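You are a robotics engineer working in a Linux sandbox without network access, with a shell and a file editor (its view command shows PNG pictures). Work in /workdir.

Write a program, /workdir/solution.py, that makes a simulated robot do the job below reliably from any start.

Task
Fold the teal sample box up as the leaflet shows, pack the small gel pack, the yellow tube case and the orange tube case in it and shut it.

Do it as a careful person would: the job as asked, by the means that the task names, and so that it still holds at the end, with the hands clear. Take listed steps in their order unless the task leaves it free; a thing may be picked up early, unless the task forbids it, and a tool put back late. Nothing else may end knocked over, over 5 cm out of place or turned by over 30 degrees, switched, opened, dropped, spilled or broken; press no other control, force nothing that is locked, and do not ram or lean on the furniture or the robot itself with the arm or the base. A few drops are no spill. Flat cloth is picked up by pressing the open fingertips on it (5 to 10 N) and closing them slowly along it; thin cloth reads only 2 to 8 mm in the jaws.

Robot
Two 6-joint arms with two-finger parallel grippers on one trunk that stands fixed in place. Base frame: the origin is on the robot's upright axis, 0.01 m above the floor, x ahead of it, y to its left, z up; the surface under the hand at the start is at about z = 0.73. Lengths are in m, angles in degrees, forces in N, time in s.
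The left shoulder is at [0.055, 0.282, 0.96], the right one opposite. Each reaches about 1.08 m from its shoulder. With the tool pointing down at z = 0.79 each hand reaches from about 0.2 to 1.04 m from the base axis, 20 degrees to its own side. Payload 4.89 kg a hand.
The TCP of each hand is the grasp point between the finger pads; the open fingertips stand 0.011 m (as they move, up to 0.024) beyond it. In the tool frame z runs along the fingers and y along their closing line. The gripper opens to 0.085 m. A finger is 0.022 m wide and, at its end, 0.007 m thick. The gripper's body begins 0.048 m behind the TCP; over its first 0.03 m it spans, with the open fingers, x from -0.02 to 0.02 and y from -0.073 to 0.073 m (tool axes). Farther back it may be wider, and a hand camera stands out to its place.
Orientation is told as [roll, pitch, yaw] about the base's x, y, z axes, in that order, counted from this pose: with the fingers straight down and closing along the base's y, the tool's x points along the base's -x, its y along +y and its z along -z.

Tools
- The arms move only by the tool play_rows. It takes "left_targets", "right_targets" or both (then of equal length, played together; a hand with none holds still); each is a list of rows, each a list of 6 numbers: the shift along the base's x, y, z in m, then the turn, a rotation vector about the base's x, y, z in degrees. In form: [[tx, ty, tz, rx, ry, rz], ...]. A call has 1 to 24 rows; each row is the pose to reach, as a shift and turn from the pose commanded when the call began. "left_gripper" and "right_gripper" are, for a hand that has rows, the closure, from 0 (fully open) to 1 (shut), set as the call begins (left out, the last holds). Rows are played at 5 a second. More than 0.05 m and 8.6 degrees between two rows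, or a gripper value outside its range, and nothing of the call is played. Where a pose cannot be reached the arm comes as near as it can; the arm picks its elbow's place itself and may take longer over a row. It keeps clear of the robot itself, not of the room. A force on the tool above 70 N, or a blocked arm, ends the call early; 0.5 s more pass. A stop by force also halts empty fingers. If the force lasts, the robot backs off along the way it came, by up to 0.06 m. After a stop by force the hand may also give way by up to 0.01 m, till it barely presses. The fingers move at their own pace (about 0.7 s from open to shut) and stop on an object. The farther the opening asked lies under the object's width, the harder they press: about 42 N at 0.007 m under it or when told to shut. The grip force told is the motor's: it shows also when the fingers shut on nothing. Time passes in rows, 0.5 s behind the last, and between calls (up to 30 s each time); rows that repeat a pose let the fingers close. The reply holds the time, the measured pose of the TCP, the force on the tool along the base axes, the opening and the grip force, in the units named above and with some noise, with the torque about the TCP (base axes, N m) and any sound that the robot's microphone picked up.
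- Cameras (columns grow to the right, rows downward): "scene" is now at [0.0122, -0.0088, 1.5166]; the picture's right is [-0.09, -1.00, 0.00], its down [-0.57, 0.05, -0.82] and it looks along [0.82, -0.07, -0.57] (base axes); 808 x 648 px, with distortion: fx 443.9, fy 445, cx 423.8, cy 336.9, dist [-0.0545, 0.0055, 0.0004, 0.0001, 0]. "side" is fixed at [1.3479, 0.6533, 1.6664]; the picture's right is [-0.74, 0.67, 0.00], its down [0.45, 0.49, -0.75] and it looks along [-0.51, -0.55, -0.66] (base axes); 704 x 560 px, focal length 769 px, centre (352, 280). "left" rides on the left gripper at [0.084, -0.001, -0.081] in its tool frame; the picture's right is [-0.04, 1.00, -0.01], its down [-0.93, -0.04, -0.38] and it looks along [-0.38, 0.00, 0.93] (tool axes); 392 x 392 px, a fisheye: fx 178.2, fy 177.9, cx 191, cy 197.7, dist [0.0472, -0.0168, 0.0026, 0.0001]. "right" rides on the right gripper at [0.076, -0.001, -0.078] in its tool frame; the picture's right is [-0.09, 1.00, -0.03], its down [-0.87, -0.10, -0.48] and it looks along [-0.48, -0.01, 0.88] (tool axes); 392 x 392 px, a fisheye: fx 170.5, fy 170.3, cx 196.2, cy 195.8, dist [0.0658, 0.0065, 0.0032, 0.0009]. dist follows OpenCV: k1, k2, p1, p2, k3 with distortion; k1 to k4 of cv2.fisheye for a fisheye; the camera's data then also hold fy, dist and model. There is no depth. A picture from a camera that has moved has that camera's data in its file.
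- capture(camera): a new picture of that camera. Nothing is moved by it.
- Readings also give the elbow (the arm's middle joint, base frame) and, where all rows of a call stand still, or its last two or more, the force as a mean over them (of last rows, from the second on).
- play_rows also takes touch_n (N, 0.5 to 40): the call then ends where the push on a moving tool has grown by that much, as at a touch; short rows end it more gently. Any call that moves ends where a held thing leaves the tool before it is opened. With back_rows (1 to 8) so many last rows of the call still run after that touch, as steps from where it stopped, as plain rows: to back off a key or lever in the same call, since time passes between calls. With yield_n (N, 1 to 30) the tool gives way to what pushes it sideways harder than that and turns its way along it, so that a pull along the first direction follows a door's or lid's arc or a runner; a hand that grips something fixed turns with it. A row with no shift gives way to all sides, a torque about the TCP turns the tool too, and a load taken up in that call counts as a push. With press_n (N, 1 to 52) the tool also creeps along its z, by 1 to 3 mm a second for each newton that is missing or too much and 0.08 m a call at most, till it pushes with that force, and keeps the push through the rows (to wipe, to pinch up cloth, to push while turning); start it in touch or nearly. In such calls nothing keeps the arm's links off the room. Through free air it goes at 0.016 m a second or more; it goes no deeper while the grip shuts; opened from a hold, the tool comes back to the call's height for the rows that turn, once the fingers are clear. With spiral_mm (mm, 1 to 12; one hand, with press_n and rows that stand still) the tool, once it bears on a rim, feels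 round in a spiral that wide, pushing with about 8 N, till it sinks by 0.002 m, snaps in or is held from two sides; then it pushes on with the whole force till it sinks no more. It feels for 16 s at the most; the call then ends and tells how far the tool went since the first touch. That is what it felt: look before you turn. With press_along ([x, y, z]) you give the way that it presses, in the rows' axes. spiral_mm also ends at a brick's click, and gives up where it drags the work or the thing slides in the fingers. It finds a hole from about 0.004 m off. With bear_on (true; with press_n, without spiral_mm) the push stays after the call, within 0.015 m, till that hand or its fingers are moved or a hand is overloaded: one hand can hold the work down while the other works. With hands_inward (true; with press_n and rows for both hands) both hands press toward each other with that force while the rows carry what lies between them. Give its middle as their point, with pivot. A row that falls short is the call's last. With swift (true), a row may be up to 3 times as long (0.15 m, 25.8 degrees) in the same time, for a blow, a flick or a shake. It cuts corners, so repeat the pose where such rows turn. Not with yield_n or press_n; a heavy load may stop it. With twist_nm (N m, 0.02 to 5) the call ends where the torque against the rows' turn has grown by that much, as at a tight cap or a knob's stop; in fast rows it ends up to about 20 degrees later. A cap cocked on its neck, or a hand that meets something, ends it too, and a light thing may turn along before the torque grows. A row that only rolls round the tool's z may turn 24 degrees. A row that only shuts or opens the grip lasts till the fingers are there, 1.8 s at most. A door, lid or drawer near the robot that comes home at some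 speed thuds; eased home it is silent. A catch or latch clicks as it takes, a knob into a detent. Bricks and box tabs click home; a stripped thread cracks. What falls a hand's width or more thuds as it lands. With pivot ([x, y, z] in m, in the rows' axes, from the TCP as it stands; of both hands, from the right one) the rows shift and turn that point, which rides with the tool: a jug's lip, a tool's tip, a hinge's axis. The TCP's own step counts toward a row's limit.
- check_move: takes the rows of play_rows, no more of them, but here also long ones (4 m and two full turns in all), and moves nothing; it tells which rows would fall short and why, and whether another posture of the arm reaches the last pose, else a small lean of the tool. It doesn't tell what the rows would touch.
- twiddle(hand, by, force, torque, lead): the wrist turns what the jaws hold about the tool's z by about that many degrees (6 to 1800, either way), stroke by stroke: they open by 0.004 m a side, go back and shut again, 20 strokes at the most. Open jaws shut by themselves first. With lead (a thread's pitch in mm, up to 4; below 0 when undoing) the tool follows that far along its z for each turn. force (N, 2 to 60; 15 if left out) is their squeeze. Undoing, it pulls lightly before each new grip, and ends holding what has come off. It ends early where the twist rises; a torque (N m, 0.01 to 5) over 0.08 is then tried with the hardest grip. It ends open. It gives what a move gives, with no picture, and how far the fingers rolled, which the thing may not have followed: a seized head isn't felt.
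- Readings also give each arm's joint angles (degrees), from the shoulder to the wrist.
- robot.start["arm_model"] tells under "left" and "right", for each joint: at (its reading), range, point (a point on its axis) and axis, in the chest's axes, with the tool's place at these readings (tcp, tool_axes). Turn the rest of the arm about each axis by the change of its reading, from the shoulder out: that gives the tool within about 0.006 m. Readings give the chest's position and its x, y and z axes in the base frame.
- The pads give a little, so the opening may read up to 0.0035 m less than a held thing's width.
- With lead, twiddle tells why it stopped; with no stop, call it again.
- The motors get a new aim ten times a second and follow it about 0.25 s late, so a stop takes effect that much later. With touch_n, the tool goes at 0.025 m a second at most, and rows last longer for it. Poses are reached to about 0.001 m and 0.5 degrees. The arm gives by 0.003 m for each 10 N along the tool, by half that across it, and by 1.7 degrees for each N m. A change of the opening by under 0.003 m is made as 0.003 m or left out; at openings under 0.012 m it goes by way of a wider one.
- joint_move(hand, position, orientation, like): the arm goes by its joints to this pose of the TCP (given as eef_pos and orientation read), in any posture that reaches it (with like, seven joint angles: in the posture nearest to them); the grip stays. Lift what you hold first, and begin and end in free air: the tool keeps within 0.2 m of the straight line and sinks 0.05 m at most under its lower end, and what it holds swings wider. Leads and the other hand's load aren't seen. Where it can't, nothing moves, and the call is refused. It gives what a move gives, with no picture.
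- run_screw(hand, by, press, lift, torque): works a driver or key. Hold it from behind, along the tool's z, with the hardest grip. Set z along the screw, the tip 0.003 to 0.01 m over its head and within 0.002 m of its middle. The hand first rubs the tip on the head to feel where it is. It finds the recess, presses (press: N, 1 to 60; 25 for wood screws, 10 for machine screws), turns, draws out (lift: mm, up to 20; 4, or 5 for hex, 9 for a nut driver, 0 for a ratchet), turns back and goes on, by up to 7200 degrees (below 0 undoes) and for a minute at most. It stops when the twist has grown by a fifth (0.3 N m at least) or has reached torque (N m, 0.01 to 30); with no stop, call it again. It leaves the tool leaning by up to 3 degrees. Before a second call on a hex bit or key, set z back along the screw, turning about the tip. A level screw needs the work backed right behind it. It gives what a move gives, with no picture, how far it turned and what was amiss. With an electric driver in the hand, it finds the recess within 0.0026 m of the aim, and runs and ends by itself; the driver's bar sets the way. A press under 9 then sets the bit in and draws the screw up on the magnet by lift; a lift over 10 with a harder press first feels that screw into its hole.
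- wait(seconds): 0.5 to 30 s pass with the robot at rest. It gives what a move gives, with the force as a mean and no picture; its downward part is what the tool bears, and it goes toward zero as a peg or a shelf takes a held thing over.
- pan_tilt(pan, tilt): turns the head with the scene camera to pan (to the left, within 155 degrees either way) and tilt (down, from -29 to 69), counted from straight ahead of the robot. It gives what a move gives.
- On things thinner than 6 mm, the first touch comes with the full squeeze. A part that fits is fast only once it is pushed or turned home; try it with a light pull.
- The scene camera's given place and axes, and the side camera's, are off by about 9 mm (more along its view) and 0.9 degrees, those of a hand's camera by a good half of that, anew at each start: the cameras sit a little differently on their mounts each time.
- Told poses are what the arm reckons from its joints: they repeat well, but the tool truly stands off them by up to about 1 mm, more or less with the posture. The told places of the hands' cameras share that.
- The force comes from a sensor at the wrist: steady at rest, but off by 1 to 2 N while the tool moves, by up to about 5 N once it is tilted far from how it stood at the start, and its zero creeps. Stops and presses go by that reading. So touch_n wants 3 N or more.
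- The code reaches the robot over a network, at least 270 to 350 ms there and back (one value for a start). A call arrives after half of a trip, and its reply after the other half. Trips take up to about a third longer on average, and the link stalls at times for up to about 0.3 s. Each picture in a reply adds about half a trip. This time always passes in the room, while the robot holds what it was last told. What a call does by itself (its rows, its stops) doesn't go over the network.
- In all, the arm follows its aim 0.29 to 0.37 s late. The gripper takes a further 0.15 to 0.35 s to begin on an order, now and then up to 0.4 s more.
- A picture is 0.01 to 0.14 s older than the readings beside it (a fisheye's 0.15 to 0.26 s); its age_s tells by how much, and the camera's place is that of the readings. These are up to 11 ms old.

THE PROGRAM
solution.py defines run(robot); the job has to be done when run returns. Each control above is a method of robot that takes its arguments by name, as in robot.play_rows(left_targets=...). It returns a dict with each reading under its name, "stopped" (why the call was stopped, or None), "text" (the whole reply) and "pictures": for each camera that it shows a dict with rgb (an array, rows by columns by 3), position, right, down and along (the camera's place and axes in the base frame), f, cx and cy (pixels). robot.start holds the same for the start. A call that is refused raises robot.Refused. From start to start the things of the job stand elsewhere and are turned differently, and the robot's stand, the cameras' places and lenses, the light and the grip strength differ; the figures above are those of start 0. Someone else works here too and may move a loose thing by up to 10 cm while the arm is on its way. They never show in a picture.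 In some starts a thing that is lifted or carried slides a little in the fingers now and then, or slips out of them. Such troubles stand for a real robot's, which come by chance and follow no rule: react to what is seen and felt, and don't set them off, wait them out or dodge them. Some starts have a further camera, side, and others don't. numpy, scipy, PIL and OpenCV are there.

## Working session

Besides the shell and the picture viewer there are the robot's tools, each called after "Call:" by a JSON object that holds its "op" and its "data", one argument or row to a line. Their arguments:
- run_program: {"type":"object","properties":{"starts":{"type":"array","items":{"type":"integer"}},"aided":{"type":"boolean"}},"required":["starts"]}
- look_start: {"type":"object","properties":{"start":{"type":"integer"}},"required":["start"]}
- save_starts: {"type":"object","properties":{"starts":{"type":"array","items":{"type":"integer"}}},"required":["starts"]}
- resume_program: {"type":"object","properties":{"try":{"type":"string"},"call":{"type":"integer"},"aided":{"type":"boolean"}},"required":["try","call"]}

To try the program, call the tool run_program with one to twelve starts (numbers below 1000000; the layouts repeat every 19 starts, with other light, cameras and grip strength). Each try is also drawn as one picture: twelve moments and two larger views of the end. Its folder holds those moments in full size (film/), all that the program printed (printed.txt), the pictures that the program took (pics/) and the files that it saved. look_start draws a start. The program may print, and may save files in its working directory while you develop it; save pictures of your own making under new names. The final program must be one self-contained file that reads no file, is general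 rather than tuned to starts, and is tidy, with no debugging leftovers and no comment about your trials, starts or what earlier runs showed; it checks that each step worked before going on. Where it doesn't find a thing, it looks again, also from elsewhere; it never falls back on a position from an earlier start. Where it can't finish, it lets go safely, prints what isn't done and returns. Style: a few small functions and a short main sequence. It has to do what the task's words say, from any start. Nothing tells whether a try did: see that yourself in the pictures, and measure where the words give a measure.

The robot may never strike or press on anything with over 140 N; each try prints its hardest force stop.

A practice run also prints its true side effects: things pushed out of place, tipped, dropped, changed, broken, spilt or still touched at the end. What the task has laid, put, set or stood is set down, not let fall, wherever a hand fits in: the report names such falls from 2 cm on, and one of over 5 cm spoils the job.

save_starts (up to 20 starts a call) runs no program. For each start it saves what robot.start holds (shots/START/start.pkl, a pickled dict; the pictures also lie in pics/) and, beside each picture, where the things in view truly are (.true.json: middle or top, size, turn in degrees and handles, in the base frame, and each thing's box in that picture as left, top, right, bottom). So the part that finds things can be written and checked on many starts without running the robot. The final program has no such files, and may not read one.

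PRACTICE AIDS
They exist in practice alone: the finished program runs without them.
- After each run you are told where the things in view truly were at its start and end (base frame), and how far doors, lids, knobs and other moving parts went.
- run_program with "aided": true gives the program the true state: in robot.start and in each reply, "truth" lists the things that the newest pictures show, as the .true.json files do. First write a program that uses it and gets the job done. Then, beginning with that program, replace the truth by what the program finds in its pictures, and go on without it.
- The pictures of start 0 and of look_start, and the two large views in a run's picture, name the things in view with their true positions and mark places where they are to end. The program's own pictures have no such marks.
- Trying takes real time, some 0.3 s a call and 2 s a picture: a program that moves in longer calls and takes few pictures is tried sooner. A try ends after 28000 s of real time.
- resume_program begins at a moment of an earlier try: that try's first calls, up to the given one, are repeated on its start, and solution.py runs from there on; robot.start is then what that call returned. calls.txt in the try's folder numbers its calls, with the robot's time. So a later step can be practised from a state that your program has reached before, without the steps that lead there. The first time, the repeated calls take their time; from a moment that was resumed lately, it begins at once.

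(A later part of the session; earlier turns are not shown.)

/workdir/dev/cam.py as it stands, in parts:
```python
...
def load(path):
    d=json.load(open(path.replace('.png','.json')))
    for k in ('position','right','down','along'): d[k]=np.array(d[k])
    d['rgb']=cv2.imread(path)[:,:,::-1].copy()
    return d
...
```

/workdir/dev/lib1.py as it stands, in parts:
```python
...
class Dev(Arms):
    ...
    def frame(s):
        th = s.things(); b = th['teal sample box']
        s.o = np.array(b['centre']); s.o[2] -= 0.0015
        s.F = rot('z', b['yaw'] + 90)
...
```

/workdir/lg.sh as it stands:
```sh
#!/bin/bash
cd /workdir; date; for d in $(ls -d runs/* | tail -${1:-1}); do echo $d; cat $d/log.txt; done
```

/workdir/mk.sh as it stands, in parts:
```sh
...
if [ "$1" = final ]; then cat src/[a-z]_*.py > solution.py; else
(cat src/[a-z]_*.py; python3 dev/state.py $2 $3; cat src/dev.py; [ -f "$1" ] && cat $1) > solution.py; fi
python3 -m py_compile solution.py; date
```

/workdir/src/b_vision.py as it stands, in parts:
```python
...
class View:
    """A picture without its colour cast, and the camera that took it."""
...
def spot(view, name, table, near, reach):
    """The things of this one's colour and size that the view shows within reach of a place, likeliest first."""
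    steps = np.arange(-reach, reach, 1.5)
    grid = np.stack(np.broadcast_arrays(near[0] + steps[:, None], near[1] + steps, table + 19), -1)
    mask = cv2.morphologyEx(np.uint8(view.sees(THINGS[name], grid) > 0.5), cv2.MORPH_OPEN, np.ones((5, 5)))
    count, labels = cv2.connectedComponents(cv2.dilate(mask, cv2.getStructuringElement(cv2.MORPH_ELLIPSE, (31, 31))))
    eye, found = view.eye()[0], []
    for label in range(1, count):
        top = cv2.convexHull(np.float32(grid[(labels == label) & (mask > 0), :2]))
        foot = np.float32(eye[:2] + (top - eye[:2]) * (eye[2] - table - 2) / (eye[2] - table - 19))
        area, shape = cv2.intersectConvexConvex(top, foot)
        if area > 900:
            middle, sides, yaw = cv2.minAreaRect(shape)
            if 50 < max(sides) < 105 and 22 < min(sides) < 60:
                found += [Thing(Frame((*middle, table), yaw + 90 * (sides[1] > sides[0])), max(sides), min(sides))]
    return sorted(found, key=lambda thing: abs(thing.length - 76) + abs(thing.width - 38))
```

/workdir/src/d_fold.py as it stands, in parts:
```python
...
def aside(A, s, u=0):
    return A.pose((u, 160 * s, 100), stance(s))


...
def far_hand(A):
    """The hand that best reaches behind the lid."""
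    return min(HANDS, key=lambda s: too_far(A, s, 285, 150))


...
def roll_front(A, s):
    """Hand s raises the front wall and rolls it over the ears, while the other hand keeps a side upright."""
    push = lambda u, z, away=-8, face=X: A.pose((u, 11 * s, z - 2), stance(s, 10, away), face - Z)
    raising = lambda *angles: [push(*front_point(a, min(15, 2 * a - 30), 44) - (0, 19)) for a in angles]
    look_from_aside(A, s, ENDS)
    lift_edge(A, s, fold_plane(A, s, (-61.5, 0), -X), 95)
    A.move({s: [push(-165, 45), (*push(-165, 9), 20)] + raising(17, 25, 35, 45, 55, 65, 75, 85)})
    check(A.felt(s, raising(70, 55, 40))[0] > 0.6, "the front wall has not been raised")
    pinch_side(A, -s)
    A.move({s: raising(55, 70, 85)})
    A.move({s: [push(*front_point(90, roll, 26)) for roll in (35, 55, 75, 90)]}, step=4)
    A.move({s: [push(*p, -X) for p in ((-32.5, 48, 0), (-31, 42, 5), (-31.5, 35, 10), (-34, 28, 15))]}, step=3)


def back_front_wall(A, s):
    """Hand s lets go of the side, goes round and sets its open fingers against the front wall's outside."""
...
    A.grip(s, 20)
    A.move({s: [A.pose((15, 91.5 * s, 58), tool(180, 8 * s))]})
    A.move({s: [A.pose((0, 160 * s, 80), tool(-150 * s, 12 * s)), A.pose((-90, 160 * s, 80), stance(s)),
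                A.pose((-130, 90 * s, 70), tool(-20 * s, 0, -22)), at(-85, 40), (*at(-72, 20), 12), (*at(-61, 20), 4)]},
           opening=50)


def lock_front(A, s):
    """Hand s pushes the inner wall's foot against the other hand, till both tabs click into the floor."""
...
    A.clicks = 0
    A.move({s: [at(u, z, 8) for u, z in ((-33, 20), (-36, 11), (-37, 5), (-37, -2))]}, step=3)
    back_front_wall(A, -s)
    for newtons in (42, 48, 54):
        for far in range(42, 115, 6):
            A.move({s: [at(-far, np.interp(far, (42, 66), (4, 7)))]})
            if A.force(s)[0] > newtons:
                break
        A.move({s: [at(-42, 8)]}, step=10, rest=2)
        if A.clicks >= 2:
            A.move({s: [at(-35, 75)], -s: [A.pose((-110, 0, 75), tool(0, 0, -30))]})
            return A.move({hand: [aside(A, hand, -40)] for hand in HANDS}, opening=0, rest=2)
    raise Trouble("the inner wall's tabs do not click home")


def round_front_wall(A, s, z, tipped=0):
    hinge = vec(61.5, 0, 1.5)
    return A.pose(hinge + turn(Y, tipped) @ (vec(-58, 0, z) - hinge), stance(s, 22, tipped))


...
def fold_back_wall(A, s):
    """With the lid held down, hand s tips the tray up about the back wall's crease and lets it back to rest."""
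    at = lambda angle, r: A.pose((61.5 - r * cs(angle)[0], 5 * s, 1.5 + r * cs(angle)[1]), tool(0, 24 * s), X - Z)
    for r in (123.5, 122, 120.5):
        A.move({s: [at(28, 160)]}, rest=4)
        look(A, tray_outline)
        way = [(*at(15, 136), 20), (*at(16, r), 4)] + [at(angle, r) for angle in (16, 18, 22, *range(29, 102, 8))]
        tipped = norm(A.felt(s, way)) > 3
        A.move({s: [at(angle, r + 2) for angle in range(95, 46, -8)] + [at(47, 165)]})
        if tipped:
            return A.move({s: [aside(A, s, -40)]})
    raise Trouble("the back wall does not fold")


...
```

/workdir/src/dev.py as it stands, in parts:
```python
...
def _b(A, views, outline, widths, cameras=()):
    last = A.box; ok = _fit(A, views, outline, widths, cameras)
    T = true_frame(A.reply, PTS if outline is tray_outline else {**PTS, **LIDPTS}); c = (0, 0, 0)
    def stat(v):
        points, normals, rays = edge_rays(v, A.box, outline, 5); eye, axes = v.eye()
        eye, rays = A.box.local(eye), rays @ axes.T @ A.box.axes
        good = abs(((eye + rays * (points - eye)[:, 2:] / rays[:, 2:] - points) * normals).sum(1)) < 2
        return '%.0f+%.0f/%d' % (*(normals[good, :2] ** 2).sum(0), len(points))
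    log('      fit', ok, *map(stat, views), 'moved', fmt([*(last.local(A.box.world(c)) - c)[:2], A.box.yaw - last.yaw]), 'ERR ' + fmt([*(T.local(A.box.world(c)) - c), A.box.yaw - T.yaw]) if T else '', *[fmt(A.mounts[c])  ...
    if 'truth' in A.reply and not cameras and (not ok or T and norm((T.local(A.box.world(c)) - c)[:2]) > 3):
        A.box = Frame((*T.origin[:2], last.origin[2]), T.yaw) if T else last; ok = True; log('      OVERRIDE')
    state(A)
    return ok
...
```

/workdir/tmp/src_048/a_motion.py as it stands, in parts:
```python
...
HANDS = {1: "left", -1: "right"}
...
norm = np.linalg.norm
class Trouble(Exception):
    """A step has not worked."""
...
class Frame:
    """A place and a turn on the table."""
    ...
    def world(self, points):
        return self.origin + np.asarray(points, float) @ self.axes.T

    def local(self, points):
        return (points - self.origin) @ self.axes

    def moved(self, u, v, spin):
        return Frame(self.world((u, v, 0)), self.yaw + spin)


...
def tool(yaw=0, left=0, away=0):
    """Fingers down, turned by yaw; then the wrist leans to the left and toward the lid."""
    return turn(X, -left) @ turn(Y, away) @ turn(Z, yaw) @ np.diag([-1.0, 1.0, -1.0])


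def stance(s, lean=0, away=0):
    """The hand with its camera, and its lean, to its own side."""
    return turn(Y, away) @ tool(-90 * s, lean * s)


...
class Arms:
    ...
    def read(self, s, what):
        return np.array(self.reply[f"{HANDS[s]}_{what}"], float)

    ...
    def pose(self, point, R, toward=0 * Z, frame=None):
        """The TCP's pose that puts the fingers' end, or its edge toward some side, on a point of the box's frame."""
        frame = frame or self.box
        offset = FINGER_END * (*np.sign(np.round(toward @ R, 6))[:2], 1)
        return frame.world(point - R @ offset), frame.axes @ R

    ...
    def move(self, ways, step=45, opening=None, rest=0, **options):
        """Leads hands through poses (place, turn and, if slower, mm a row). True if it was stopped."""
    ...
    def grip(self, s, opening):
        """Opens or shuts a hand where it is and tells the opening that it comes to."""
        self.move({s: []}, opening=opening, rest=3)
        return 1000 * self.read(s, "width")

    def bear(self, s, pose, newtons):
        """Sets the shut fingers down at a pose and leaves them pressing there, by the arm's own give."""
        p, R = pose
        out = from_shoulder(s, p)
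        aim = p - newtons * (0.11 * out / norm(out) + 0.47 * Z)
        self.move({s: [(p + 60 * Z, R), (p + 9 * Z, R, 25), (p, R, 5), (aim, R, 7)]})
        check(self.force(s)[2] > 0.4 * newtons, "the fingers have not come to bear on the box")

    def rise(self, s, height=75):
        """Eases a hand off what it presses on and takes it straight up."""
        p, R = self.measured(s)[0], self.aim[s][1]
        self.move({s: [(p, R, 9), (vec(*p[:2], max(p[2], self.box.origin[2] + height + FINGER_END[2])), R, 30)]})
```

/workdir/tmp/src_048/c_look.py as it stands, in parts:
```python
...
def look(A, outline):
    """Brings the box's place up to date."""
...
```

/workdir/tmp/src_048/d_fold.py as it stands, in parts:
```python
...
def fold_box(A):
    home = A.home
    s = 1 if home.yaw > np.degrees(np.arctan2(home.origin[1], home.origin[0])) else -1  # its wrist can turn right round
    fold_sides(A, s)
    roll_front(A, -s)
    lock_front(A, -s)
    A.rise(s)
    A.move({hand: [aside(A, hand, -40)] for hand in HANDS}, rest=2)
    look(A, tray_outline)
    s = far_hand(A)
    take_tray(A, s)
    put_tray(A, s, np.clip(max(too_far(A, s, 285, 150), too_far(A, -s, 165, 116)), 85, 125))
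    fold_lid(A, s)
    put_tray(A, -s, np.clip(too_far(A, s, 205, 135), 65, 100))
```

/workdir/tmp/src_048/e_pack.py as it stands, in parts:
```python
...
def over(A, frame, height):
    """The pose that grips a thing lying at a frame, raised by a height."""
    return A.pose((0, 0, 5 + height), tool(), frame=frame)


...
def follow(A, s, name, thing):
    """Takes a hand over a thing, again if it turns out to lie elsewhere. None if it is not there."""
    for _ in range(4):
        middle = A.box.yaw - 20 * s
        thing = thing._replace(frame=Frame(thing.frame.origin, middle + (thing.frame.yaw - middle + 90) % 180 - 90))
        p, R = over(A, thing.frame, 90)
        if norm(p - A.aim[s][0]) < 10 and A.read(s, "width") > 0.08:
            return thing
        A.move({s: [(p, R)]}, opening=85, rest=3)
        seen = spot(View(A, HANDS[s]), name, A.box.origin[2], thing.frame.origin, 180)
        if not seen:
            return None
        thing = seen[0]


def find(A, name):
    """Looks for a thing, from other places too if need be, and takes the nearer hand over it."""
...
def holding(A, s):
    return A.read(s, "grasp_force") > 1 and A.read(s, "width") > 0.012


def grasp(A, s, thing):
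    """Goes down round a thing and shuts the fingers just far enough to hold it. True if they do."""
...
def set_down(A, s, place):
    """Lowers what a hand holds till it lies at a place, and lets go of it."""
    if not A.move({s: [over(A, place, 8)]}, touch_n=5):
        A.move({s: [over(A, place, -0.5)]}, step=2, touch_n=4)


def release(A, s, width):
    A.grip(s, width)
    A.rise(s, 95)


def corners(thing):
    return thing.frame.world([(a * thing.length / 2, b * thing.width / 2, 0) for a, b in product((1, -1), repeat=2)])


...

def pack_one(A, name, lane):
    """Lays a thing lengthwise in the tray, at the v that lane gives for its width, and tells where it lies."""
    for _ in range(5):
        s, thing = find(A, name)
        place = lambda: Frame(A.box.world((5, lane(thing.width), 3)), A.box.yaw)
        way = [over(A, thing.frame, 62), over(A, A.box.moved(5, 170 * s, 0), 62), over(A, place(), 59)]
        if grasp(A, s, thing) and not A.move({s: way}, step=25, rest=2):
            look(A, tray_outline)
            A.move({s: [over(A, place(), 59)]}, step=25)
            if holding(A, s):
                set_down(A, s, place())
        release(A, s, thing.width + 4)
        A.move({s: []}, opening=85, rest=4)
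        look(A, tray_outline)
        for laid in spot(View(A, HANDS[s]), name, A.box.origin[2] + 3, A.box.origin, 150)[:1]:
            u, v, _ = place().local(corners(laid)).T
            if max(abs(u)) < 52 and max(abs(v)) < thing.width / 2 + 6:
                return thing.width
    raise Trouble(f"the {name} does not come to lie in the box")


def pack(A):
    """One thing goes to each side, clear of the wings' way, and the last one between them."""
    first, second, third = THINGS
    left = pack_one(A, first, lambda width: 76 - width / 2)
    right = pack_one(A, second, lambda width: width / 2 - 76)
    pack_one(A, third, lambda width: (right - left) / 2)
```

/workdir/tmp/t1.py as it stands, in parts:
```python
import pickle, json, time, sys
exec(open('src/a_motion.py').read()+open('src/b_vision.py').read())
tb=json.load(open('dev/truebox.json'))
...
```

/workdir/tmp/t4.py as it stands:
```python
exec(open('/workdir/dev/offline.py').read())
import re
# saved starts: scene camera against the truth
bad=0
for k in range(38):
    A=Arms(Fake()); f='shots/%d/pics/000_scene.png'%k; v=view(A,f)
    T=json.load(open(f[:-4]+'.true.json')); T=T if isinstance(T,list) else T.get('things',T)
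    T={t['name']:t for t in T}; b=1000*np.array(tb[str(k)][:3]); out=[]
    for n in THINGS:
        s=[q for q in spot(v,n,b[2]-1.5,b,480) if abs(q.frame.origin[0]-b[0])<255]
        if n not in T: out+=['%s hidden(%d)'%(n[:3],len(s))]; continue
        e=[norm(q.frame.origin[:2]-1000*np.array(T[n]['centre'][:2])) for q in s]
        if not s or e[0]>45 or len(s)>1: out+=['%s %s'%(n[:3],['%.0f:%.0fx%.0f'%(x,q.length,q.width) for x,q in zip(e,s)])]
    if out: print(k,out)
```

```bash
cd /workdir && ./lg.sh | cut -c1-420
```

```text
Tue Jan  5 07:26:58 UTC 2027
runs/050_start2
282.8 run L(15 92 58) F(-1.0 -0.3 0.4) box(0 0 1) y0 t0 LS90 RS90 LBE88 RBE88 FW90 WT98 IW56
284.5 skip L(15 92 58) F(-0.9 -0.3 0.6) R(-26 8 6) F(1.5 -6.0 10.5) box(-2 7 1) y0 t0 IW53
286.7 skip L(15 92 58) F(-0.7 -0.4 0.3) w20.1 g0 R(-26 8 6) F(1.3 -6.1 11.4)  
288.0 skip L(15 92 58) F(-0.8 -0.5 0.7) w20.1 g0 R(-26 8 6) F(1.2 -5.8 11.2)  FW88
295.8 skip L(-73 0 15) F(-7.7 0.7 0.3) w50.1 g1 R(-26 9 6) F(3.2 -5.1 10.6)  
297.1 skip L(-73 0 15) F(-7.9 0.1 1.1) w50.1 g0 R(-30 9 7) F(5.4 -4.1 4.0)  
298.3 skip L(-74 0 15) F(-10.2 0.7 1.3) w50.4 g2 R(-34 10 7) F(9.9 -3.6 0.5) box(-3 7 1) y0 t0 IW60
299.4 skip L(-76 -0 14) F(-15.9 0.1 1.5) w50.4 g1 R(-39 10 7) F(16.6 -2.3 -1.2) box(-5 6 1) y0 t0 WT94 IW65
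300.6 skip L(-77 -0 15) F(-17.3 0.3 1.9) w50.7 g2 R(-44 10 8) F(17.8 -3.0 -1.8) box(-7 6 1) y0 t0 WT79 IW88
301.8 skip L(-76 0 15) F(-16.3 1.0 3.4) w50.4 g2 R(-51 10 8) F(16.6 -3.6 -0.6) box(-6 7 1) y0 t0 FW90 WT71 IW109
302.9 skip L(-79 0 15) F(-24.1 1.0 3.6) w51.3 g3 R(-54 10 8) F(25.2 -4.2 -3.8) box(-9 6 1) y0 t0 
304.1 skip L(-83 -0 16) F(-32.7 0.8 5.4) w51.6 g5 R(-58 10 9) F(33.6 -3.4 -5.6) box(-13 6 2) y-1 t1 
306.1 skip L(-86 -1 16) F(-41.8 1.0 7.0) w51.9 g8 R(-61 9 9) F(43.0 -3.3 -6.7) box(-16 5 2) y-1 t1 
307.9 skip L(-70 0 14) F(-0.6 -0.8 0.6) w49.2 g0 R(-33 11 8) F(0.3 -2.1 -0.3) box(0 7 1) y0 t0 WT76 IW103 stopped in row 7 (left hand): the held thing left the tool; the commanded pose is now the measured one
309.1 skip L(-70 0 14) F(-0.5 -0.7 0.4) w49.2 g0 R(-33 11 7) F(1.3 -0.6 3.0)  
310.3 skip L(-70 0 14) F(-1.2 -0.9 0.3) w49.2 g0 R(-39 10 7) F(2.4 -2.1 2.0)  WT78 IW101
311.4 skip L(-71 0 14) F(-3.0 -0.5 0.5) w49.2 g0 R(-45 10 7) F(4.2 -1.6 0.0) box(0 6 1) y0 t0 
312.6 skip L(-74 0 14) F(-10.3 -0.2 1.1) w49.2 g0 R(-49 10 8) F(11.2 -2.3 -0.8) box(-4 7 1) y0 t0 
313.8 skip L(-77 0 15) F(-19.0 0.3 4.2) w50.1 g2 R(-52 10 9) F(20.2 -3.3 -4.5) box(-7 7 2) y0 t1 
315.0 skip L(-80 -0 15) F(-27.3 0.0 4.4) w50.4 g3 R(-55 10 9) F(28.4 -2.8 -4.8) box(-10 6 2) y0 t1 
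316.1 skip L(-83 -0 16) F(-35.5 0.7 5.9) w50.7 g5 R(-59 10 10) F(36.6 -3.2 -6.4) box(-14 6 2) y-1 t1 
317.3 skip L(-87 -1 16) F(-44.3 0.0 6.3) w51.6 g7 R(-62 9 10) F(44.9 -2.7 -6.4) box(-17 5 2) y-1 t1 
318.5 skip L(-90 -1 17) F(-51.7 1.3 8.3) w52.5 g9 R(-65 9 11) F(52.4 -3.9 -8.5) box(-21 6 2) y-1 t1 
320.4 skip L(-70 0 14) F(-0.8 -1.1 0.5) w49.2 g0 R(-34 10 9) F(0.2 -1.7 -0.5) box(1 7 1) y0 t0  stopped in row 7 (left hand): the held thing left the tool; the commanded pose is now the measured one
321.6 skip L(-70 0 14) F(-1.0 -0.7 0.5) w49.2 g0 R(-34 10 7) F(-0.8 -1.6 3.9)  
322.8 skip L(-70 0 14) F(-1.5 -0.6 0.3) w49.2 g0 R(-39 11 7) F(2.9 -2.0 2.8) box(0 7 1) y0 t0 
324.0 skip L(-71 0 14) F(-2.8 -1.1 0.3) w49.2 g0 R(-45 10 7) F(3.7 -1.6 1.3)  
325.1 skip L(-74 0 15) F(-11.3 -0.1 1.2) w49.2 g0 R(-48 10 8) F(11.9 -2.6 -2.0) box(-4 7 1) y0 t0 WT80
326.3 skip L(-77 0 15) F(-19.3 -0.3 2.9) w49.5 g1 R(-52 10 9) F(19.9 -2.8 -3.6) box(-7 6 1) y0 t0 
327.5 skip L(-80 -0 15) F(-27.6 -0.7 3.4) w50.1 g3 R(-55 10 9) F(28.6 -2.3 -4.0) box(-10 6 1) y0 t1 
328.6 skip L(-84 -1 16) F(-36.5 -0.3 5.9) w50.7 g5 R(-59 10 10) F(37.1 -2.7 -6.0) box(-14 6 2) y-1 t1 
329.8 skip L(-87 -1 16) F(-44.3 1.0 6.5) w51.6 g7 R(-62 10 10) F(45.4 -4.3 -6.1) box(-17 5 2) y-1 t1 
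330.9 skip L(-90 -1 17) F(-52.3 -0.3 8.2) w51.9 g8 R(-65 9 11) F(53.5 -2.8 -8.4) box(-21 5 3) y-1 t1 
332.1 skip L(-94 -1 17) F(-59.6 -0.2 8.6) w52.8 g10 R(-69 9 11) F(61.0 -3.3 -8.4) box(-24 4 3) y-1 t1 WT78 IW103
334.3 skip L(-70 0 14) F(-0.8 -1.2 0.3) w49.2 g0 R(-34 11 9) F(0.2 -2.0 -0.5) box(1 7 1) y0 t0 IW101 stopped in row 8 (left hand): the held thing left the tool; the commanded pose is now the measured one
```

```bash
cd /workdir && python3 - <<'EOF'
p='src/d_fold.py'; t=open(p).read()
a=t.index('def lock_front'); b=t.index('def round_front_wall')
t=t[:a]+'''def lock_front(A, s):
    """Hand s pushes the inner wall upright against the other hand, then presses its tabs into the floor's slots."""
    at = lambda u, z, away=22: A.pose((u, 0, z), stance(s, 22, away), -X - Z)
    A.clicks = 0
    A.move({s: [at(u, z, 8) for u, z in ((-33, 20), (-36, 11), (-37, 5), (-37, -2))]}, step=3)
    back_front_wall(A, -s)
    for far, newtons in ((76, 20), (84, 30), (90, 40)):
        A.move({s: [at(-42, 4), at(-66, 7), at(-far, 7)]}, step=3, rest=2)
        A.move({s: [at(-42, 8)]}, step=8, rest=2)
        A.rise(s)
        A.bear(s, A.pose((-57, 0, 48), stance(s, 22, 8), -Z), newtons)
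        A.rise(s)
        if A.clicks >= 2:
            return A.move({-s: [A.pose((-110, 0, 75), tool(0, 0, -30))]}, opening=0)
        A.move({s: [at(-25, 75), (*at(-25, 4), 20)]})
    raise Trouble("the inner wall's tabs do not click home")


'''+t[b:]
t=t.replace('''    look(A, tray_outline)
    s = far_hand(A)
    A.bear(s, A.pose((-58, 0, 48), stance(s, 22), -Z), 20)
    A.rise(s)
''','''    A.move({hand: [aside(A, hand, -40)] for hand in HANDS}, rest=2)
    look(A, tray_outline)
    s = far_hand(A)
''')
t=t.replace("A.pose((u, 11 * s, z - 2), stance(s, 10, away), face - Z)","A.pose((u, 11 * s, z - 2), stance(s, 10, away), face - Z)")
open(p,'w').write(t)
EOF
sed -i 's/at = lambda u, z, away=22: A.pose((u, 0, z)/at = lambda u, z, away=22: A.pose((u, 10 * s, z)/; s/at = lambda u, z: A.pose((u, 0, z), tool(0, 0, -30), X)/at = lambda u, z: A.pose((u, -5 * s, z), tool(0, 0, -30), X)/' src/d_fold.py
(LIMIT=15 ELBOW=20 python3 dev/dry.py 0 1 2 > tmp/d1.txt &  LIMIT=15 ELBOW=20 python3 dev/dry.py 15 16 7 > tmp/d2.txt; wait); cat tmp/d1.txt tmp/d2.txt | sed 's/clear //g; s/| crease[^|]*//g; s/| fold_back[^|]*//g; s/| roll_front[^|]*//g'; cat src/[a-z]_*.py | grep -n "def back_front_wall\|def lock_front\|def fold_box"
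```

```text
0 calls 148 time 366 | back_front_wall:472 12 (12, 4) | lock_front:484 2 (11, 3) | lock_front:485 7 (11, 3) | lock_front:487 -18 (12, 15) | lock_front:488 -18 (12, 15) | lock_front:490 2 (12, 15)
1 calls 148 time 366 | back_front_wall:472 12 (12, 4) | lock_front:484 2 (11, 3) | lock_front:485 7 (11, 3) | lock_front:487 -18 (12, 15) | lock_front:488 -18 (12, 15) | lock_front:490 1 (12, 15) 
2 calls 148 time 366 | back_front_wall:472 12 (11, 5) | lock_front:484 2 (10, 4) | lock_front:485 7 (10, 4) | lock_front:487 -18 (15, 5) | lock_front:488 -18 (15, 5) | lock_front:490 1 (15, 5) 
15 calls 148 time 365 | back_front_wall:472 12 (11, 5) | lock_front:484 2 (10, 4) | lock_front:485 7 (10, 4) | lock_front:487 -17 (15, 5) | lock_front:488 -17 (15, 5) | lock_front:490 2 (15, 5)
16 calls 148 time 366 | back_front_wall:472 12 (11, 5) | lock_front:484 2 (10, 4) | lock_front:485 7 (10, 4) | lock_front:487 -17 (15, 5) | lock_front:488 -17 (15, 5) | lock_front:490 2 (15, 5)
7 calls 148 time 367 | back_front_wall:472 12 (12, 4) | lock_front:484 2 (11, 3) | lock_front:485 7 (11, 3) | lock_front:487 -17 (12, 15) | lock_front:488 -17 (12, 15) | lock_front:490 2 (12, 15)
467:def back_front_wall(A, s):
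477:def lock_front(A, s):
544:def fold_box(A):
```

```bash
cd /workdir && python3 - <<'EOF'
p='src/d_fold.py'; t=open(p).read()
a=t.index('def back_front_wall'); b=t.index('def round_front_wall')
t=t[:a]+'''def leave_side(A, s):
    """Lets go of the side and goes round to the front, with the fingers open."""
    A.grip(s, 20)
    A.move({s: [A.pose((15, 91.5 * s, 58), tool(180, 8 * s))]})
    A.move({s: [A.pose((0, 160 * s, 80), tool(-150 * s, 12 * s)), A.pose((-90, 160 * s, 80), stance(s)),
                A.pose((-130, 90 * s, 70), tool(-20 * s, 0, -22))]}, opening=50)


def lock_front(A, s):
    """Hand s pushes the inner wall upright against the other hand, then presses its tabs into the floor's slots."""
    inside = lambda u, z, away=22: A.pose((u, 10 * s, z), stance(s, 22, away), -X - Z)
    outside = lambda u, z: A.pose((u, 5 * s, z), tool(0, 0, -30), X)
    A.clicks = 0
    A.move({s: [inside(u, z, 8) for u, z in ((-33, 20), (-36, 11), (-37, 5), (-37, -2))]}, step=3)
    leave_side(A, -s)
    for far, newtons in ((76, 20), (84, 30), (90, 40)):
        A.move({-s: [outside(-100, 40), (*outside(-72, 20), 12), (*outside(-61, 20), 4)]})
        A.move({s: [inside(-42, 4), inside(-66, 7), inside(-far, 7)]}, step=3, rest=2)
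        A.move({s: [inside(-42, 8)]}, step=8, rest=2)
        A.move({s: [inside(-38, 75)], -s: [outside(-110, 40)]})
        A.bear(s, A.pose((-57, 10 * s, 48), stance(s, 22, 8), -Z), newtons)
        A.rise(s)
        if A.clicks >= 2:
            return A.rise(-s, 90)
        A.move({s: [inside(-25, 75), (*inside(-25, 4), 20)]})
    raise Trouble("the inner wall's tabs do not click home")


'''+t[b:]
t=t.replace("A.move({hand: [aside(A, hand, -40)] for hand in HANDS}, rest=2)","A.move({hand: [aside(A, hand, -40)] for hand in HANDS}, opening=0, rest=2)")
open(p,'w').write(t)
EOF
(LIMIT=15 ELBOW=20 python3 dev/dry.py 0 1 2 > tmp/d1.txt &  LIMIT=15 ELBOW=20 python3 dev/dry.py 15 16 7 > tmp/d2.txt; wait); cat tmp/d1.txt tmp/d2.txt | sed 's/clear //g; s/| crease[^|]*//g; s/| fold_back[^|]*//g; s/| roll_front[^|]*//g'; cat src/[a-z]_*.py | grep -n "def leave_side\|def lock_front\|def fold_box"; for k in 3 7; do grep -E "pack_one|follow|set_down|spot|grasp |stopped|heard" runs/048_start$k/log.txt | awk '$1>380 || s {s=1; print}' | grep -E "spot|stopped|heard" | cut -c1-190; done
```

```text
0 calls 148 time 366 | lock_front:483 12 (12, 4) | lock_front:484 2 (11, 3) | lock_front:485 7 (11, 3)
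1 calls 148 time 366 | lock_front:483 12 (12, 4) | lock_front:484 2 (11, 3) | lock_front:485 7 (11, 3) 
2 calls 148 time 366 | lock_front:483 12 (11, 5) | lock_front:484 2 (10, 4) | lock_front:485 7 (10, 4) 
15 calls 148 time 365 | lock_front:483 12 (11, 5) | lock_front:484 2 (10, 4) | lock_front:485 7 (10, 4)
16 calls 148 time 366 | lock_front:483 12 (11, 5) | lock_front:484 2 (10, 4) | lock_front:485 7 (10, 4)
7 calls 148 time 367 | lock_front:483 12 (12, 4) | lock_front:484 2 (11, 3) | lock_front:485 7 (11, 3) | elbow lock_front:486 18 l
467:def leave_side(A, s):
475:def lock_front(A, s):
544:def fold_box(A):
      spot scene sma (16 170) y-5 74x42.2 ERR (-0.4 -1.2 9.4)
      spot scene sma (16 170) y-5 78x42.2 ERR (-0.3 -1.2 9.4)
      spot left sma (14 169) y-5 74x42.0 ERR (-0.8 -0.3 9.4)
 66.3 set_down L(15 204 7) F(-0.4 0.4 2.9) w20.7 g5   stopped in row 5 (left hand): touch on the row's line
      spot scene sma (16 204) y-3 80x41.8 ERR (-0.1 -0.3 9.4)
      spot scene yel (-49 -283) y85 76x38.7 ERR (1.5 0.3 9.4) y-1.0 (34 73 19)
      spot scene ora (66 -259) y85 77x39.2 ERR (1.1 1.5 9.4) y1.0 (34 73 19)
297.9 push_foot_home R(-32 0 7) F(-1.5 -0.5 3.5) box(-8 1 1) y-2 t0 WT83 IW96 heard: click, click
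      spot scene sma (81 204) y-3 80x40.4 ERR (0.2 -0.2 9.4)
      spot left sma (80 204) y-5 77x40.5 ERR (-1.3 -0.5 9.4)
      spot left sma (9 56) y1 70x37.9 ERR (-2.7 0.1 9.4)
      spot scene yel (17 -287) y85 75x38.7 ERR (1.6 0.3 9.4) y-1.0 (34 73 19)
      spot right yel (17 -286) y85 73x36.0 ERR (0.7 0.3 9.4) y-1.0 (34 73 19)
504.6 pack_one R(9 -199 67) F(-0.4 0.4 0.4) w31.6 g0   stopped in row 12 (right hand): the held thing left the tool; the commanded pose is now the measured one
      spot right yel 
      spot scene yel (13 -223) y38 78x38.3 ERR (-0.2 0.8 9.4) y-0.7 (34 73 19)
      spot right yel (13 -222) y38 75x36.2 ERR (-0.2 -0.1 9.4) y-0.3 (34 73 19)
      spot right yel (7 -57) y0 73x36.1 ERR (-1.9 0.5 9.4) y-0.8 (34 73 19)
      spot scene ora (132 -258) y85 76x39.2 ERR (0.9 0.6 9.4) y1.0 (34 73 19)
      spot right ora (131 -257) y85 73x34.5 ERR (-0.1 -0.1 9.4) y1.0 (34 73 19)
      spot right ora 
      spot scene ora (72 -296) y89 75x38.4 ERR (1.1 0.7 9.4) y-1.2 (34 73 19)
      spot right ora (71 -294) y88 74x36.0 ERR (-0.5 0.3 9.4) y-0.3 (34 73 19)
602.7 set_down R(5 -2 8) F(-0.6 -0.1 0.6) w34.0 g17   stopped in row 5 (right hand): touch on the row's lin
      spot right ora (6 -3) y-1 71x35.4 ERR (-1.8 0.3 9.4) y0.3 (34 73 19)
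      spot scene sma (-126 233) y5 74x41.2 ERR (1.2 -0.9 8.8)
      spot scene yel (62 -214) y-83 74x38.2 ERR (-0.5 -0.6 9.8) y0.0 (34 72 20)
      spot scene ora (-149 -264) y-70 74x37.9 (-352 -100) y-20 53x39.4 ERR (1.0 0.4 9.8) y0.1 (34 72 20)
264.1 push_foot_home L(-33 -0 8) F(-0.8 0.8 1.9) box(-10 -1 2) y2 t0 WT82 IW97 heard: click, click
      spot scene sma (-61 233) y5 73x41.3 ERR (1.0 -0.9 8.8)
      spot left sma (-62 234) y6 72x41.7 (54 364) y57 102x43.0 ERR (-0.4 -0.1 8.8)
      spot left sma (8 56) y-0 70x36.8 ERR (2.0 -0.1 9.8)
      spot scene yel (131 -220) y-82 74x38.3 ERR (-0.5 -0.4 9.8) y0.0 (34 72 20)
      spot right yel (132 -220) y-82 73x35.1 ERR (-0.2 -0.1 9.8) y-0.1 (34 72 20)
      spot right yel (7 -56) y0 72x35.0 ERR (1.8 0.1 9.8) y-0.5 (34 72 20)
      spot scene ora (-78 -267) y-69 74x37.5 (-286 -106) y-20 59x39.3 ERR (1.1 0.7 9.8) y0.1 (34 72 20)
      spot right ora (-79 -267) y-69 74x35.4 ERR (0.8 0.2 9.8) y-0.1 (34 72 20)
519.8 set_down R(5 -4 10) F(-0.1 0.2 0.2) w33.5 g17   stopped in row 5 (right hand): touch on the row's lin
      spot right ora (5 -3) y0 70x35.4 ERR (0.6 0.8 9.8) y-1.3 (34 72 20)
```

```bash
cd /workdir && python3 - <<'EOF'
p='src/e_pack.py'; t=open(p).read()
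a=t.index('def pack_one'); b=t.index('def pack(')
t=t[:a]+'''def carry_in(A, s, thing, place):
    """Brings a gripped thing round the raised lid and sets it down in the tray. False if it slips out on the way."""
    u, v, _ = A.box.local(thing.frame.origin)
    v = 185 * s if abs(v) > 95 else v
    way = thing.frame, A.box.moved(u, v, thing.frame.yaw - A.box.yaw), A.box.moved(5, v, 0)
    if A.move({s: [over(A, frame, 62) for frame in way] + [over(A, place(), 59)]}, step=25, rest=2):
        return False
    look(A, tray_outline)
    return not A.move({s: [over(A, place(), 59)]}, step=25) and set_down(A, s, place())


def pack_one(A, name, lane):
    """Lays a thing lengthwise in the tray, at the v that lane gives for its width, and tells that width."""
    for _ in range(6):
        s, thing = find(A, name)
        place = lambda: Frame(A.box.world((5, lane(thing.width), 3)), A.box.yaw)
        done = grasp(A, s, thing) and carry_in(A, s, thing, place)
        release(A, s, thing.width + 4)
        A.grip(s, 85)
        look(A, tray_outline)
        for laid in spot(View(A, HANDS[s]), name, A.box.origin[2] + 3, A.box.origin, 150)[:1]:
            u, v, _ = place().local(corners(laid)).T
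            if done and max(abs(u)) < 52 and max(abs(v)) < thing.width / 2 + 6:
                return thing.width
    raise Trouble(f"the {name} does not come to lie in the box")


'''+t[b:]
t=t.replace('''    """Lowers what a hand holds till it lies at a place, and lets go of it."""
    if not A.move({s: [over(A, place, 8)]}, touch_n=5):
        A.move({s: [over(A, place, -0.5)]}, step=2, touch_n=4)
''','''    """Lowers what a hand holds till it lies at a place. False if the hand has lost it."""
    if holding(A, s) and not A.move({s: [over(A, place, 8)]}, touch_n=5):
        A.move({s: [over(A, place, -0.5)]}, step=2, touch_n=4)
    return holding(A, s)
''').replace("A.box.yaw - 20 * s","A.box.yaw - 40 * s")
open(p,'w').write(t)
p='src/b_vision.py'; t=open(p).read()
t=t.replace("22 < min(sides)","18 < min(sides)").replace("    return sorted(found, key=lambda thing: abs(thing.length - 76) + abs(thing.width - 38))","    return sorted(found, key=lambda t: abs(t.length - 76) + abs(t.width - 38) + norm(t.frame.origin - near) / 15)")
open(p,'w').write(t)
p='src/dev.py'; t=open(p).read()
t=t.replace("if 'truth' in A.reply and not cameras and (","if False and not cameras and (")
open(p,'w').write(t)
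EOF
python3 tmp/t4.py; python3 - <<'EOF'
import json,glob
S=set()
for f in glob.glob('/workdir/shots/*/pics/000_scene.true.json'):
    T=json.load(open(f)); T=T if isinstance(T,list) else T.get('things',T)
    for t in T:
        if 'case' in t['name']: S.add(round(t.get('tilt',-1)))
print(S)
EOF
./mk.sh
```

```text
{0}
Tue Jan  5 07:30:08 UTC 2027
```

Call:
{"op": "run_program", "data": {
  "starts": [19,20,21,23,24,25,30,32,33,35,36,37],
  "aided": true
}}

```text
start 19: the program ran to its end; ended at 611 s after 298 calls; force stops 0; side effects: none; picture: runs/051_start19/film.png
truly, at the start (base frame, m): teal sample box middle [0.756, 0.012, 0.732], turned -100.0 degrees; small gel pack middle [0.74, 0.238, 0.739]; teal sample box inside top [0.757, 0.012, 0.733], turned -100.0 degrees; yellow tube case middle [0.891, -0.203, 0.741], turned -7.0 degrees; orange tube case middle [0.666, -0.204, 0.741], turned -158.0 degrees; teal sample box left front ear middle [0.691, 0.14, 0.732], turned to -0.0 degrees (shut 90.0, open 0.0); teal sample box inner wall middle [0.622, 0.037, 0.732], turned to 0.0 degrees (shut 90.0, open 0.0); teal sample box left side middle [0.776, 0.125, 0.732], turned to 0.0 degrees (shut 90.0, open 0.0); teal sample box wall top middle [0.647, 0.032, 0.732], turned to -0.0 degrees (shut 90.0, open 0.0); teal sample box front wall middle [0.673, 0.028, 0.732], turned to -0.0 degrees (shut 90.0, open 0.0); teal sample box left back ear middle [0.858, 0.109, 0.732], turned to 0.0 degrees (shut 90.0, open 0.0); teal sample box right side middle [0.735, -0.1, 0.732], turned to 0.0 degrees (shut 90.0, open 0.0); teal sample box right back ear middle [0.817, -0.115, 0.732], turned to 0.0 degrees (shut 90.0, open 0.0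); teal sample box right front ear middle [0.65, -0.084, 0.732], turned to -0.0 degrees (shut 90.0, open 0.0); teal sample box back wall middle [0.838, -0.003, 0.732], turned to -0.0 degrees (shut 90.0, open 0.0); teal sample box right lid wing middle [0.9, -0.119, 0.732], turned to 0.0 degrees (shut 90.0, open 0.0)
truly, at the end (base frame, m): teal sample box middle [0.689, 0.026, 0.732], turned -101.0 degrees; small gel pack middle [0.704, 0.079, 0.742]; teal sample box inside top [0.691, 0.026, 0.733], turned -101.0 degrees; yellow tube case middle [0.682, -0.031, 0.744], turned -102.0 degrees; orange tube case middle [0.692, 0.022, 0.744], turned 78.0 degrees; teal sample box left front ear middle [0.644, 0.099, 0.754], turned to 89.6 degrees (shut 90.0, open 0.0); teal sample box left side middle [0.707, 0.116, 0.754], turned to 90.3 degrees (shut 90.0, open 0.0); teal sample box left lid wing middle [0.71, 0.109, 0.761], turned to 96.9 degrees (shut 90.0, open 0.0); teal sample box wall top middle [0.632, 0.038, 0.777], turned to 81.4 degrees (shut 90.0, open 0.0)
truly, parts that move: teal sample box left front ear turns from 90 (shut) to 0 (open) degrees: -0 at the start, -30.4 to 125.9 on the way, 89.6 at the end; teal sample box inner wall turns from 90 (shut) to 0 (open) degrees: 0 at the start, -1.2 to 109.2 on the way, 97.6 at the end; teal sample box left side turns from 90 (shut) to 0 (open) degrees: 0 at the start, 0 to 147.2 on the way, 90.3 at the end; teal sample box wall top turns from 90 (shut) to 0 (open) degrees: -0 at the start, -0 to 98.6 on the way, 81.4 at the end; teal sample box front wall turns from 90 (shut) to 0 (open) degrees: -0 at the start, -0 to 90.6 on the way, 89.4 at the end; teal sample box left back ear turns from 90 (shut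) to 0 (open) degrees: 0 at the start, -30.3 to 167.8 on the way, 89.4 at the end; teal sample box right side turns from 90 (shut) to 0 (open) degrees: 0 at the start, 0 to 147.3 on the way, 90 at the end; teal sample box right back ear turns from 90 (shut) to 0 (open) degrees: 0 at the start, -30.8 to 164.8 on the way, 89.4 at the end

start 20: the program ran to its end; ended at 653 s after 313 calls; force stops 0; side effects: none; picture: runs/051_start20/film.png
truly, at the start (base frame, m): teal sample box middle [0.701, 0.084, 0.733], turned -120.0 degrees; small gel pack middle [0.698, 0.306, 0.74]; teal sample box inside top [0.703, 0.083, 0.734], turned -120.0 degrees; yellow tube case middle [0.68, -0.154, 0.741], turned 62.0 degrees; orange tube case middle [0.83, -0.162, 0.741], turned 169.0 degrees; teal sample box left front ear middle [0.684, 0.226, 0.733], turned to -0.0 degrees (shut 90.0, open 0.0); teal sample box inner wall middle [0.584, 0.152, 0.733], turned to 0.0 degrees (shut 90.0, open 0.0); teal sample box wall top middle [0.606, 0.139, 0.733], turned to -0.0 degrees (shut 90.0, open 0.0); teal sample box front wall middle [0.629, 0.126, 0.733], turned to -0.0 degrees (shut 90.0, open 0.0); teal sample box left side middle [0.759, 0.182, 0.733], turned to 0.0 degrees (shut 90.0, open 0.0); teal sample box right side middle [0.644, -0.015, 0.733], turned to 0.0 degrees (shut 90.0, open 0.0); teal sample box right front ear middle [0.569, 0.029, 0.733], turned to -0.0 degrees (shut 90.0, open 0.0); teal sample box left back ear middle [0.831, 0.14, 0.733], turned to 0.0 degrees (shut 90.0, open 0.0); teal sample box right back ear middle [0.716, -0.057, 0.733], turned to 0.0 degrees (shut 90.0, open 0.0); teal sample box back wall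 middle [0.774, 0.041, 0.733], turned to -0.0 degrees (shut 90.0, open 0.0); teal sample box right lid wing middle [0.792, -0.09, 0.733], turned to 0.0 degrees (shut 90.0, open 0.0)
truly, at the end (base frame, m): teal sample box middle [0.645, 0.119, 0.733], turned -121.0 degrees; small gel pack middle [0.678, 0.162, 0.744]; teal sample box inside top [0.646, 0.118, 0.734], turned -121.0 degrees; yellow tube case middle [0.62, 0.068, 0.744], turned 58.0 degrees; orange tube case middle [0.648, 0.113, 0.744], turned 59.0 degrees; teal sample box left front ear middle [0.627, 0.203, 0.755], turned to 89.6 degrees (shut 90.0, open 0.0); teal sample box wall top middle [0.595, 0.15, 0.778], turned to 81.8 degrees (shut 90.0, open 0.0); teal sample box front wall middle [0.592, 0.151, 0.755], turned to 89.4 degrees (shut 90.0, open 0.0); teal sample box inner wall middle [0.598, 0.148, 0.756], turned to 97.2 degrees (shut 90.0, open 0.0); teal sample box lid flap middle [0.602, 0.145, 0.76], turned to 87.0 degrees (shut 90.0, open 0.0); teal sample box left side middle [0.692, 0.197, 0.755], turned to 90.4 degrees (shut 90.0, open 0.0); teal sample box left lid wing middle [0.692, 0.189, 0.761], turned to 97.2 degrees (shut 90.0, open 0.0); teal sample box right front ear middle [0.562, 0.096, 0.755], turned to 89.6 degrees (shut 90.0, open 0.0); teal sample box lid middle [0.651, 0.115, 0.778], turned to 92.5 degrees (shut 90.0, open 0.0); teal sample box left back ear middle [0.729, 0.145, 0.755], turned to 89.4 degrees (shut 90.0, open 0.0); teal sample box right lid wing middle [0.604, 0.044, 0.761], turned to 97.1 degrees (shut 90.0, open 0.0)
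truly, parts that move: teal sample box left front ear turns from 90 (shut) to 0 (open) degrees: -0 at the start, -38.3 to 126.6 on the way, 89.6 at the end; teal sample box inner wall turns from 90 (shut) to 0 (open) degrees: 0 at the start, -1.5 to 108.9 on the way, 97.2 at the end; teal sample box wall top turns from 90 (shut) to 0 (open) degrees: -0 at the start, -0 to 98.5 on the way, 81.8 at the end; teal sample box front wall turns from 90 (shut) to 0 (open) degrees: -0 at the start, -0 to 90.6 on the way, 89.4 at the end; teal sample box left side turns from 90 (shut) to 0 (open) degrees: 0 at the start, 0 to 149.1 on the way, 90.4 at the end; teal sample box right side turns from 90 (shut) to 0 (open) degrees: 0 at the start, 0 to 150.9 on the way, 89.7 at the end; teal sample box right front ear turns from 90 (shut) to 0 (open) degrees: -0 at the start, -46.1 to 125.9 on the way, 89.6 at the end; teal sample box left back ear turns from 90 (shut) to 0 (open) degrees: 0 at the start, -38.3 to 167.1 on the way, 89.4 at the end

start 21: the program ran to its end; ended at 311 s after 151 calls; force stops 0; side effects: sb box roll is still touched; picture: runs/051_start21/film.png
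truly, at the start (base frame, m): teal sample box middle [0.709, 0.044, 0.739], turned -53.0 degrees; small gel pack middle [0.687, 0.228, 0.746]; teal sample box inside top [0.71, 0.045, 0.74], turned -53.0 degrees; yellow tube case middle [0.673, -0.23, 0.747], turned 22.0 degrees; orange tube case middle [0.878, -0.172, 0.747], turned -68.0 degrees; teal sample box left back ear middle [0.707, 0.185, 0.739], turned to 0.0 degrees (shut 90.0, open 0.0); teal sample box left side middle [0.64, 0.135, 0.739], turned to 0.0 degrees (shut 90.0, open 0.0); teal sample box right front ear middle [0.709, -0.099, 0.739], turned to -0.0 degrees (shut 90.0, open 0.0); teal sample box left lid wing middle [0.779, 0.227, 0.739], turned to 0.0 degrees (shut 90.0, open 0.0); teal sample box inner wall middle [0.601, -0.038, 0.739], turned to 0.0 degrees (shut 90.0, open 0.0); teal sample box left front ear middle [0.571, 0.082, 0.739], turned to -0.0 degrees (shut 90.0, open 0.0); teal sample box wall top middle [0.621, -0.023, 0.739], turned to -0.0 degrees (shut 90.0, open 0.0); teal sample box front wall middle [0.642, -0.007, 0.739], turned to -0.0 degrees (shut 90.0, open 0.0); teal sample box right side middle [0.778, -0.047, 0.739], turned to 0.0 degrees (shut 90.0, open 0.0); teal sample box back wall middle [0.776, 0.095, 0.739], turned to -0.0 degrees (shut 90.0, open 0.0); teal sample box lid middle [0.839, 0.142, 0.739], turned to -0.0 degrees (shut 90.0, open 0.0)
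truly, at the end (base frame, m): teal sample box middle [0.714, 0.046, 0.739], turned -53.0 degrees; small gel pack middle [0.666, 0.257, 0.746]; teal sample box inside top [0.715, 0.047, 0.74], turned -53.0 degrees; yellow tube case middle [0.673, -0.23, 0.747], turned 22.0 degrees; orange tube case middle [0.878, -0.172, 0.747], turned -68.0 degrees; teal sample box wall top middle [0.667, 0.01, 0.784], turned to 81.2 degrees (shut 90.0, open 0.0); teal sample box front wall middle [0.664, 0.008, 0.761], turned to 89.4 degrees (shut 90.0, open 0.0); teal sample box inner wall middle [0.67, 0.013, 0.763], turned to 97.8 degrees (shut 90.0, open 0.0); teal sample box right front ear middle [0.705, -0.04, 0.761], turned to 89.6 degrees (shut 90.0, open 0.0); teal sample box left front ear middle [0.629, 0.06, 0.761], turned to 89.6 degrees (shut 90.0, open 0.0); teal sample box right side middle [0.769, -0.027, 0.761], turned to 90.5 degrees (shut 90.0, open 0.0); teal sample box left side middle [0.658, 0.119, 0.761], turned to 90.2 degrees (shut 90.0, open 0.0); teal sample box right back ear middle [0.8, 0.029, 0.761], turned to 88.3 degrees (shut 90.0, open 0.0); teal sample box left back ear middle [0.721, 0.134, 0.761], turned to 88.1 degrees (shut 90.0, open 0.0); teal sample box back wall middle [0.781, 0.097, 0.739], turned to -0.0 degrees (shut 90.0, open 0.0); teal sample box lid middle [0.844, 0.144, 0.739], turned to 0.0 degrees (shut 90.0, open 0.0)
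truly, parts that move: teal sample box left back ear turns from 90 (shut) to 0 (open) degrees: 0 at the start, -44 to 165.9 on the way, 88.1 at the end; teal sample box left side turns from 90 (shut) to 0 (open) degrees: 0 at the start, 0 to 150.4 on the way, 90.2 at the end; teal sample box right front ear turns from 90 (shut) to 0 (open) degrees: -0 at the start, -28 to 125.5 on the way, 89.6 at the end; teal sample box left lid wing turns from 90 (shut) to 0 (open) degrees: 0 at the start, 0 to 0 on the way, 0 at the end; teal sample box inner wall turns from 90 (shut) to 0 (open) degrees: 0 at the start, -0.5 to 108.3 on the way, 97.8 at the end; teal sample box left front ear turns from 90 (shut) to 0 (open) degrees: -0 at the start, -44.1 to 127.2 on the way, 89.6 at the end; teal sample box wall top turns from 90 (shut) to 0 (open) degrees: -0 at the start, -0 to 98.3 on the way, 81.2 at the end; teal sample box front wall turns from 90 (shut) to 0 (open) degrees: -0 at the start, -0 to 90.6 on the way, 89.4 at the end
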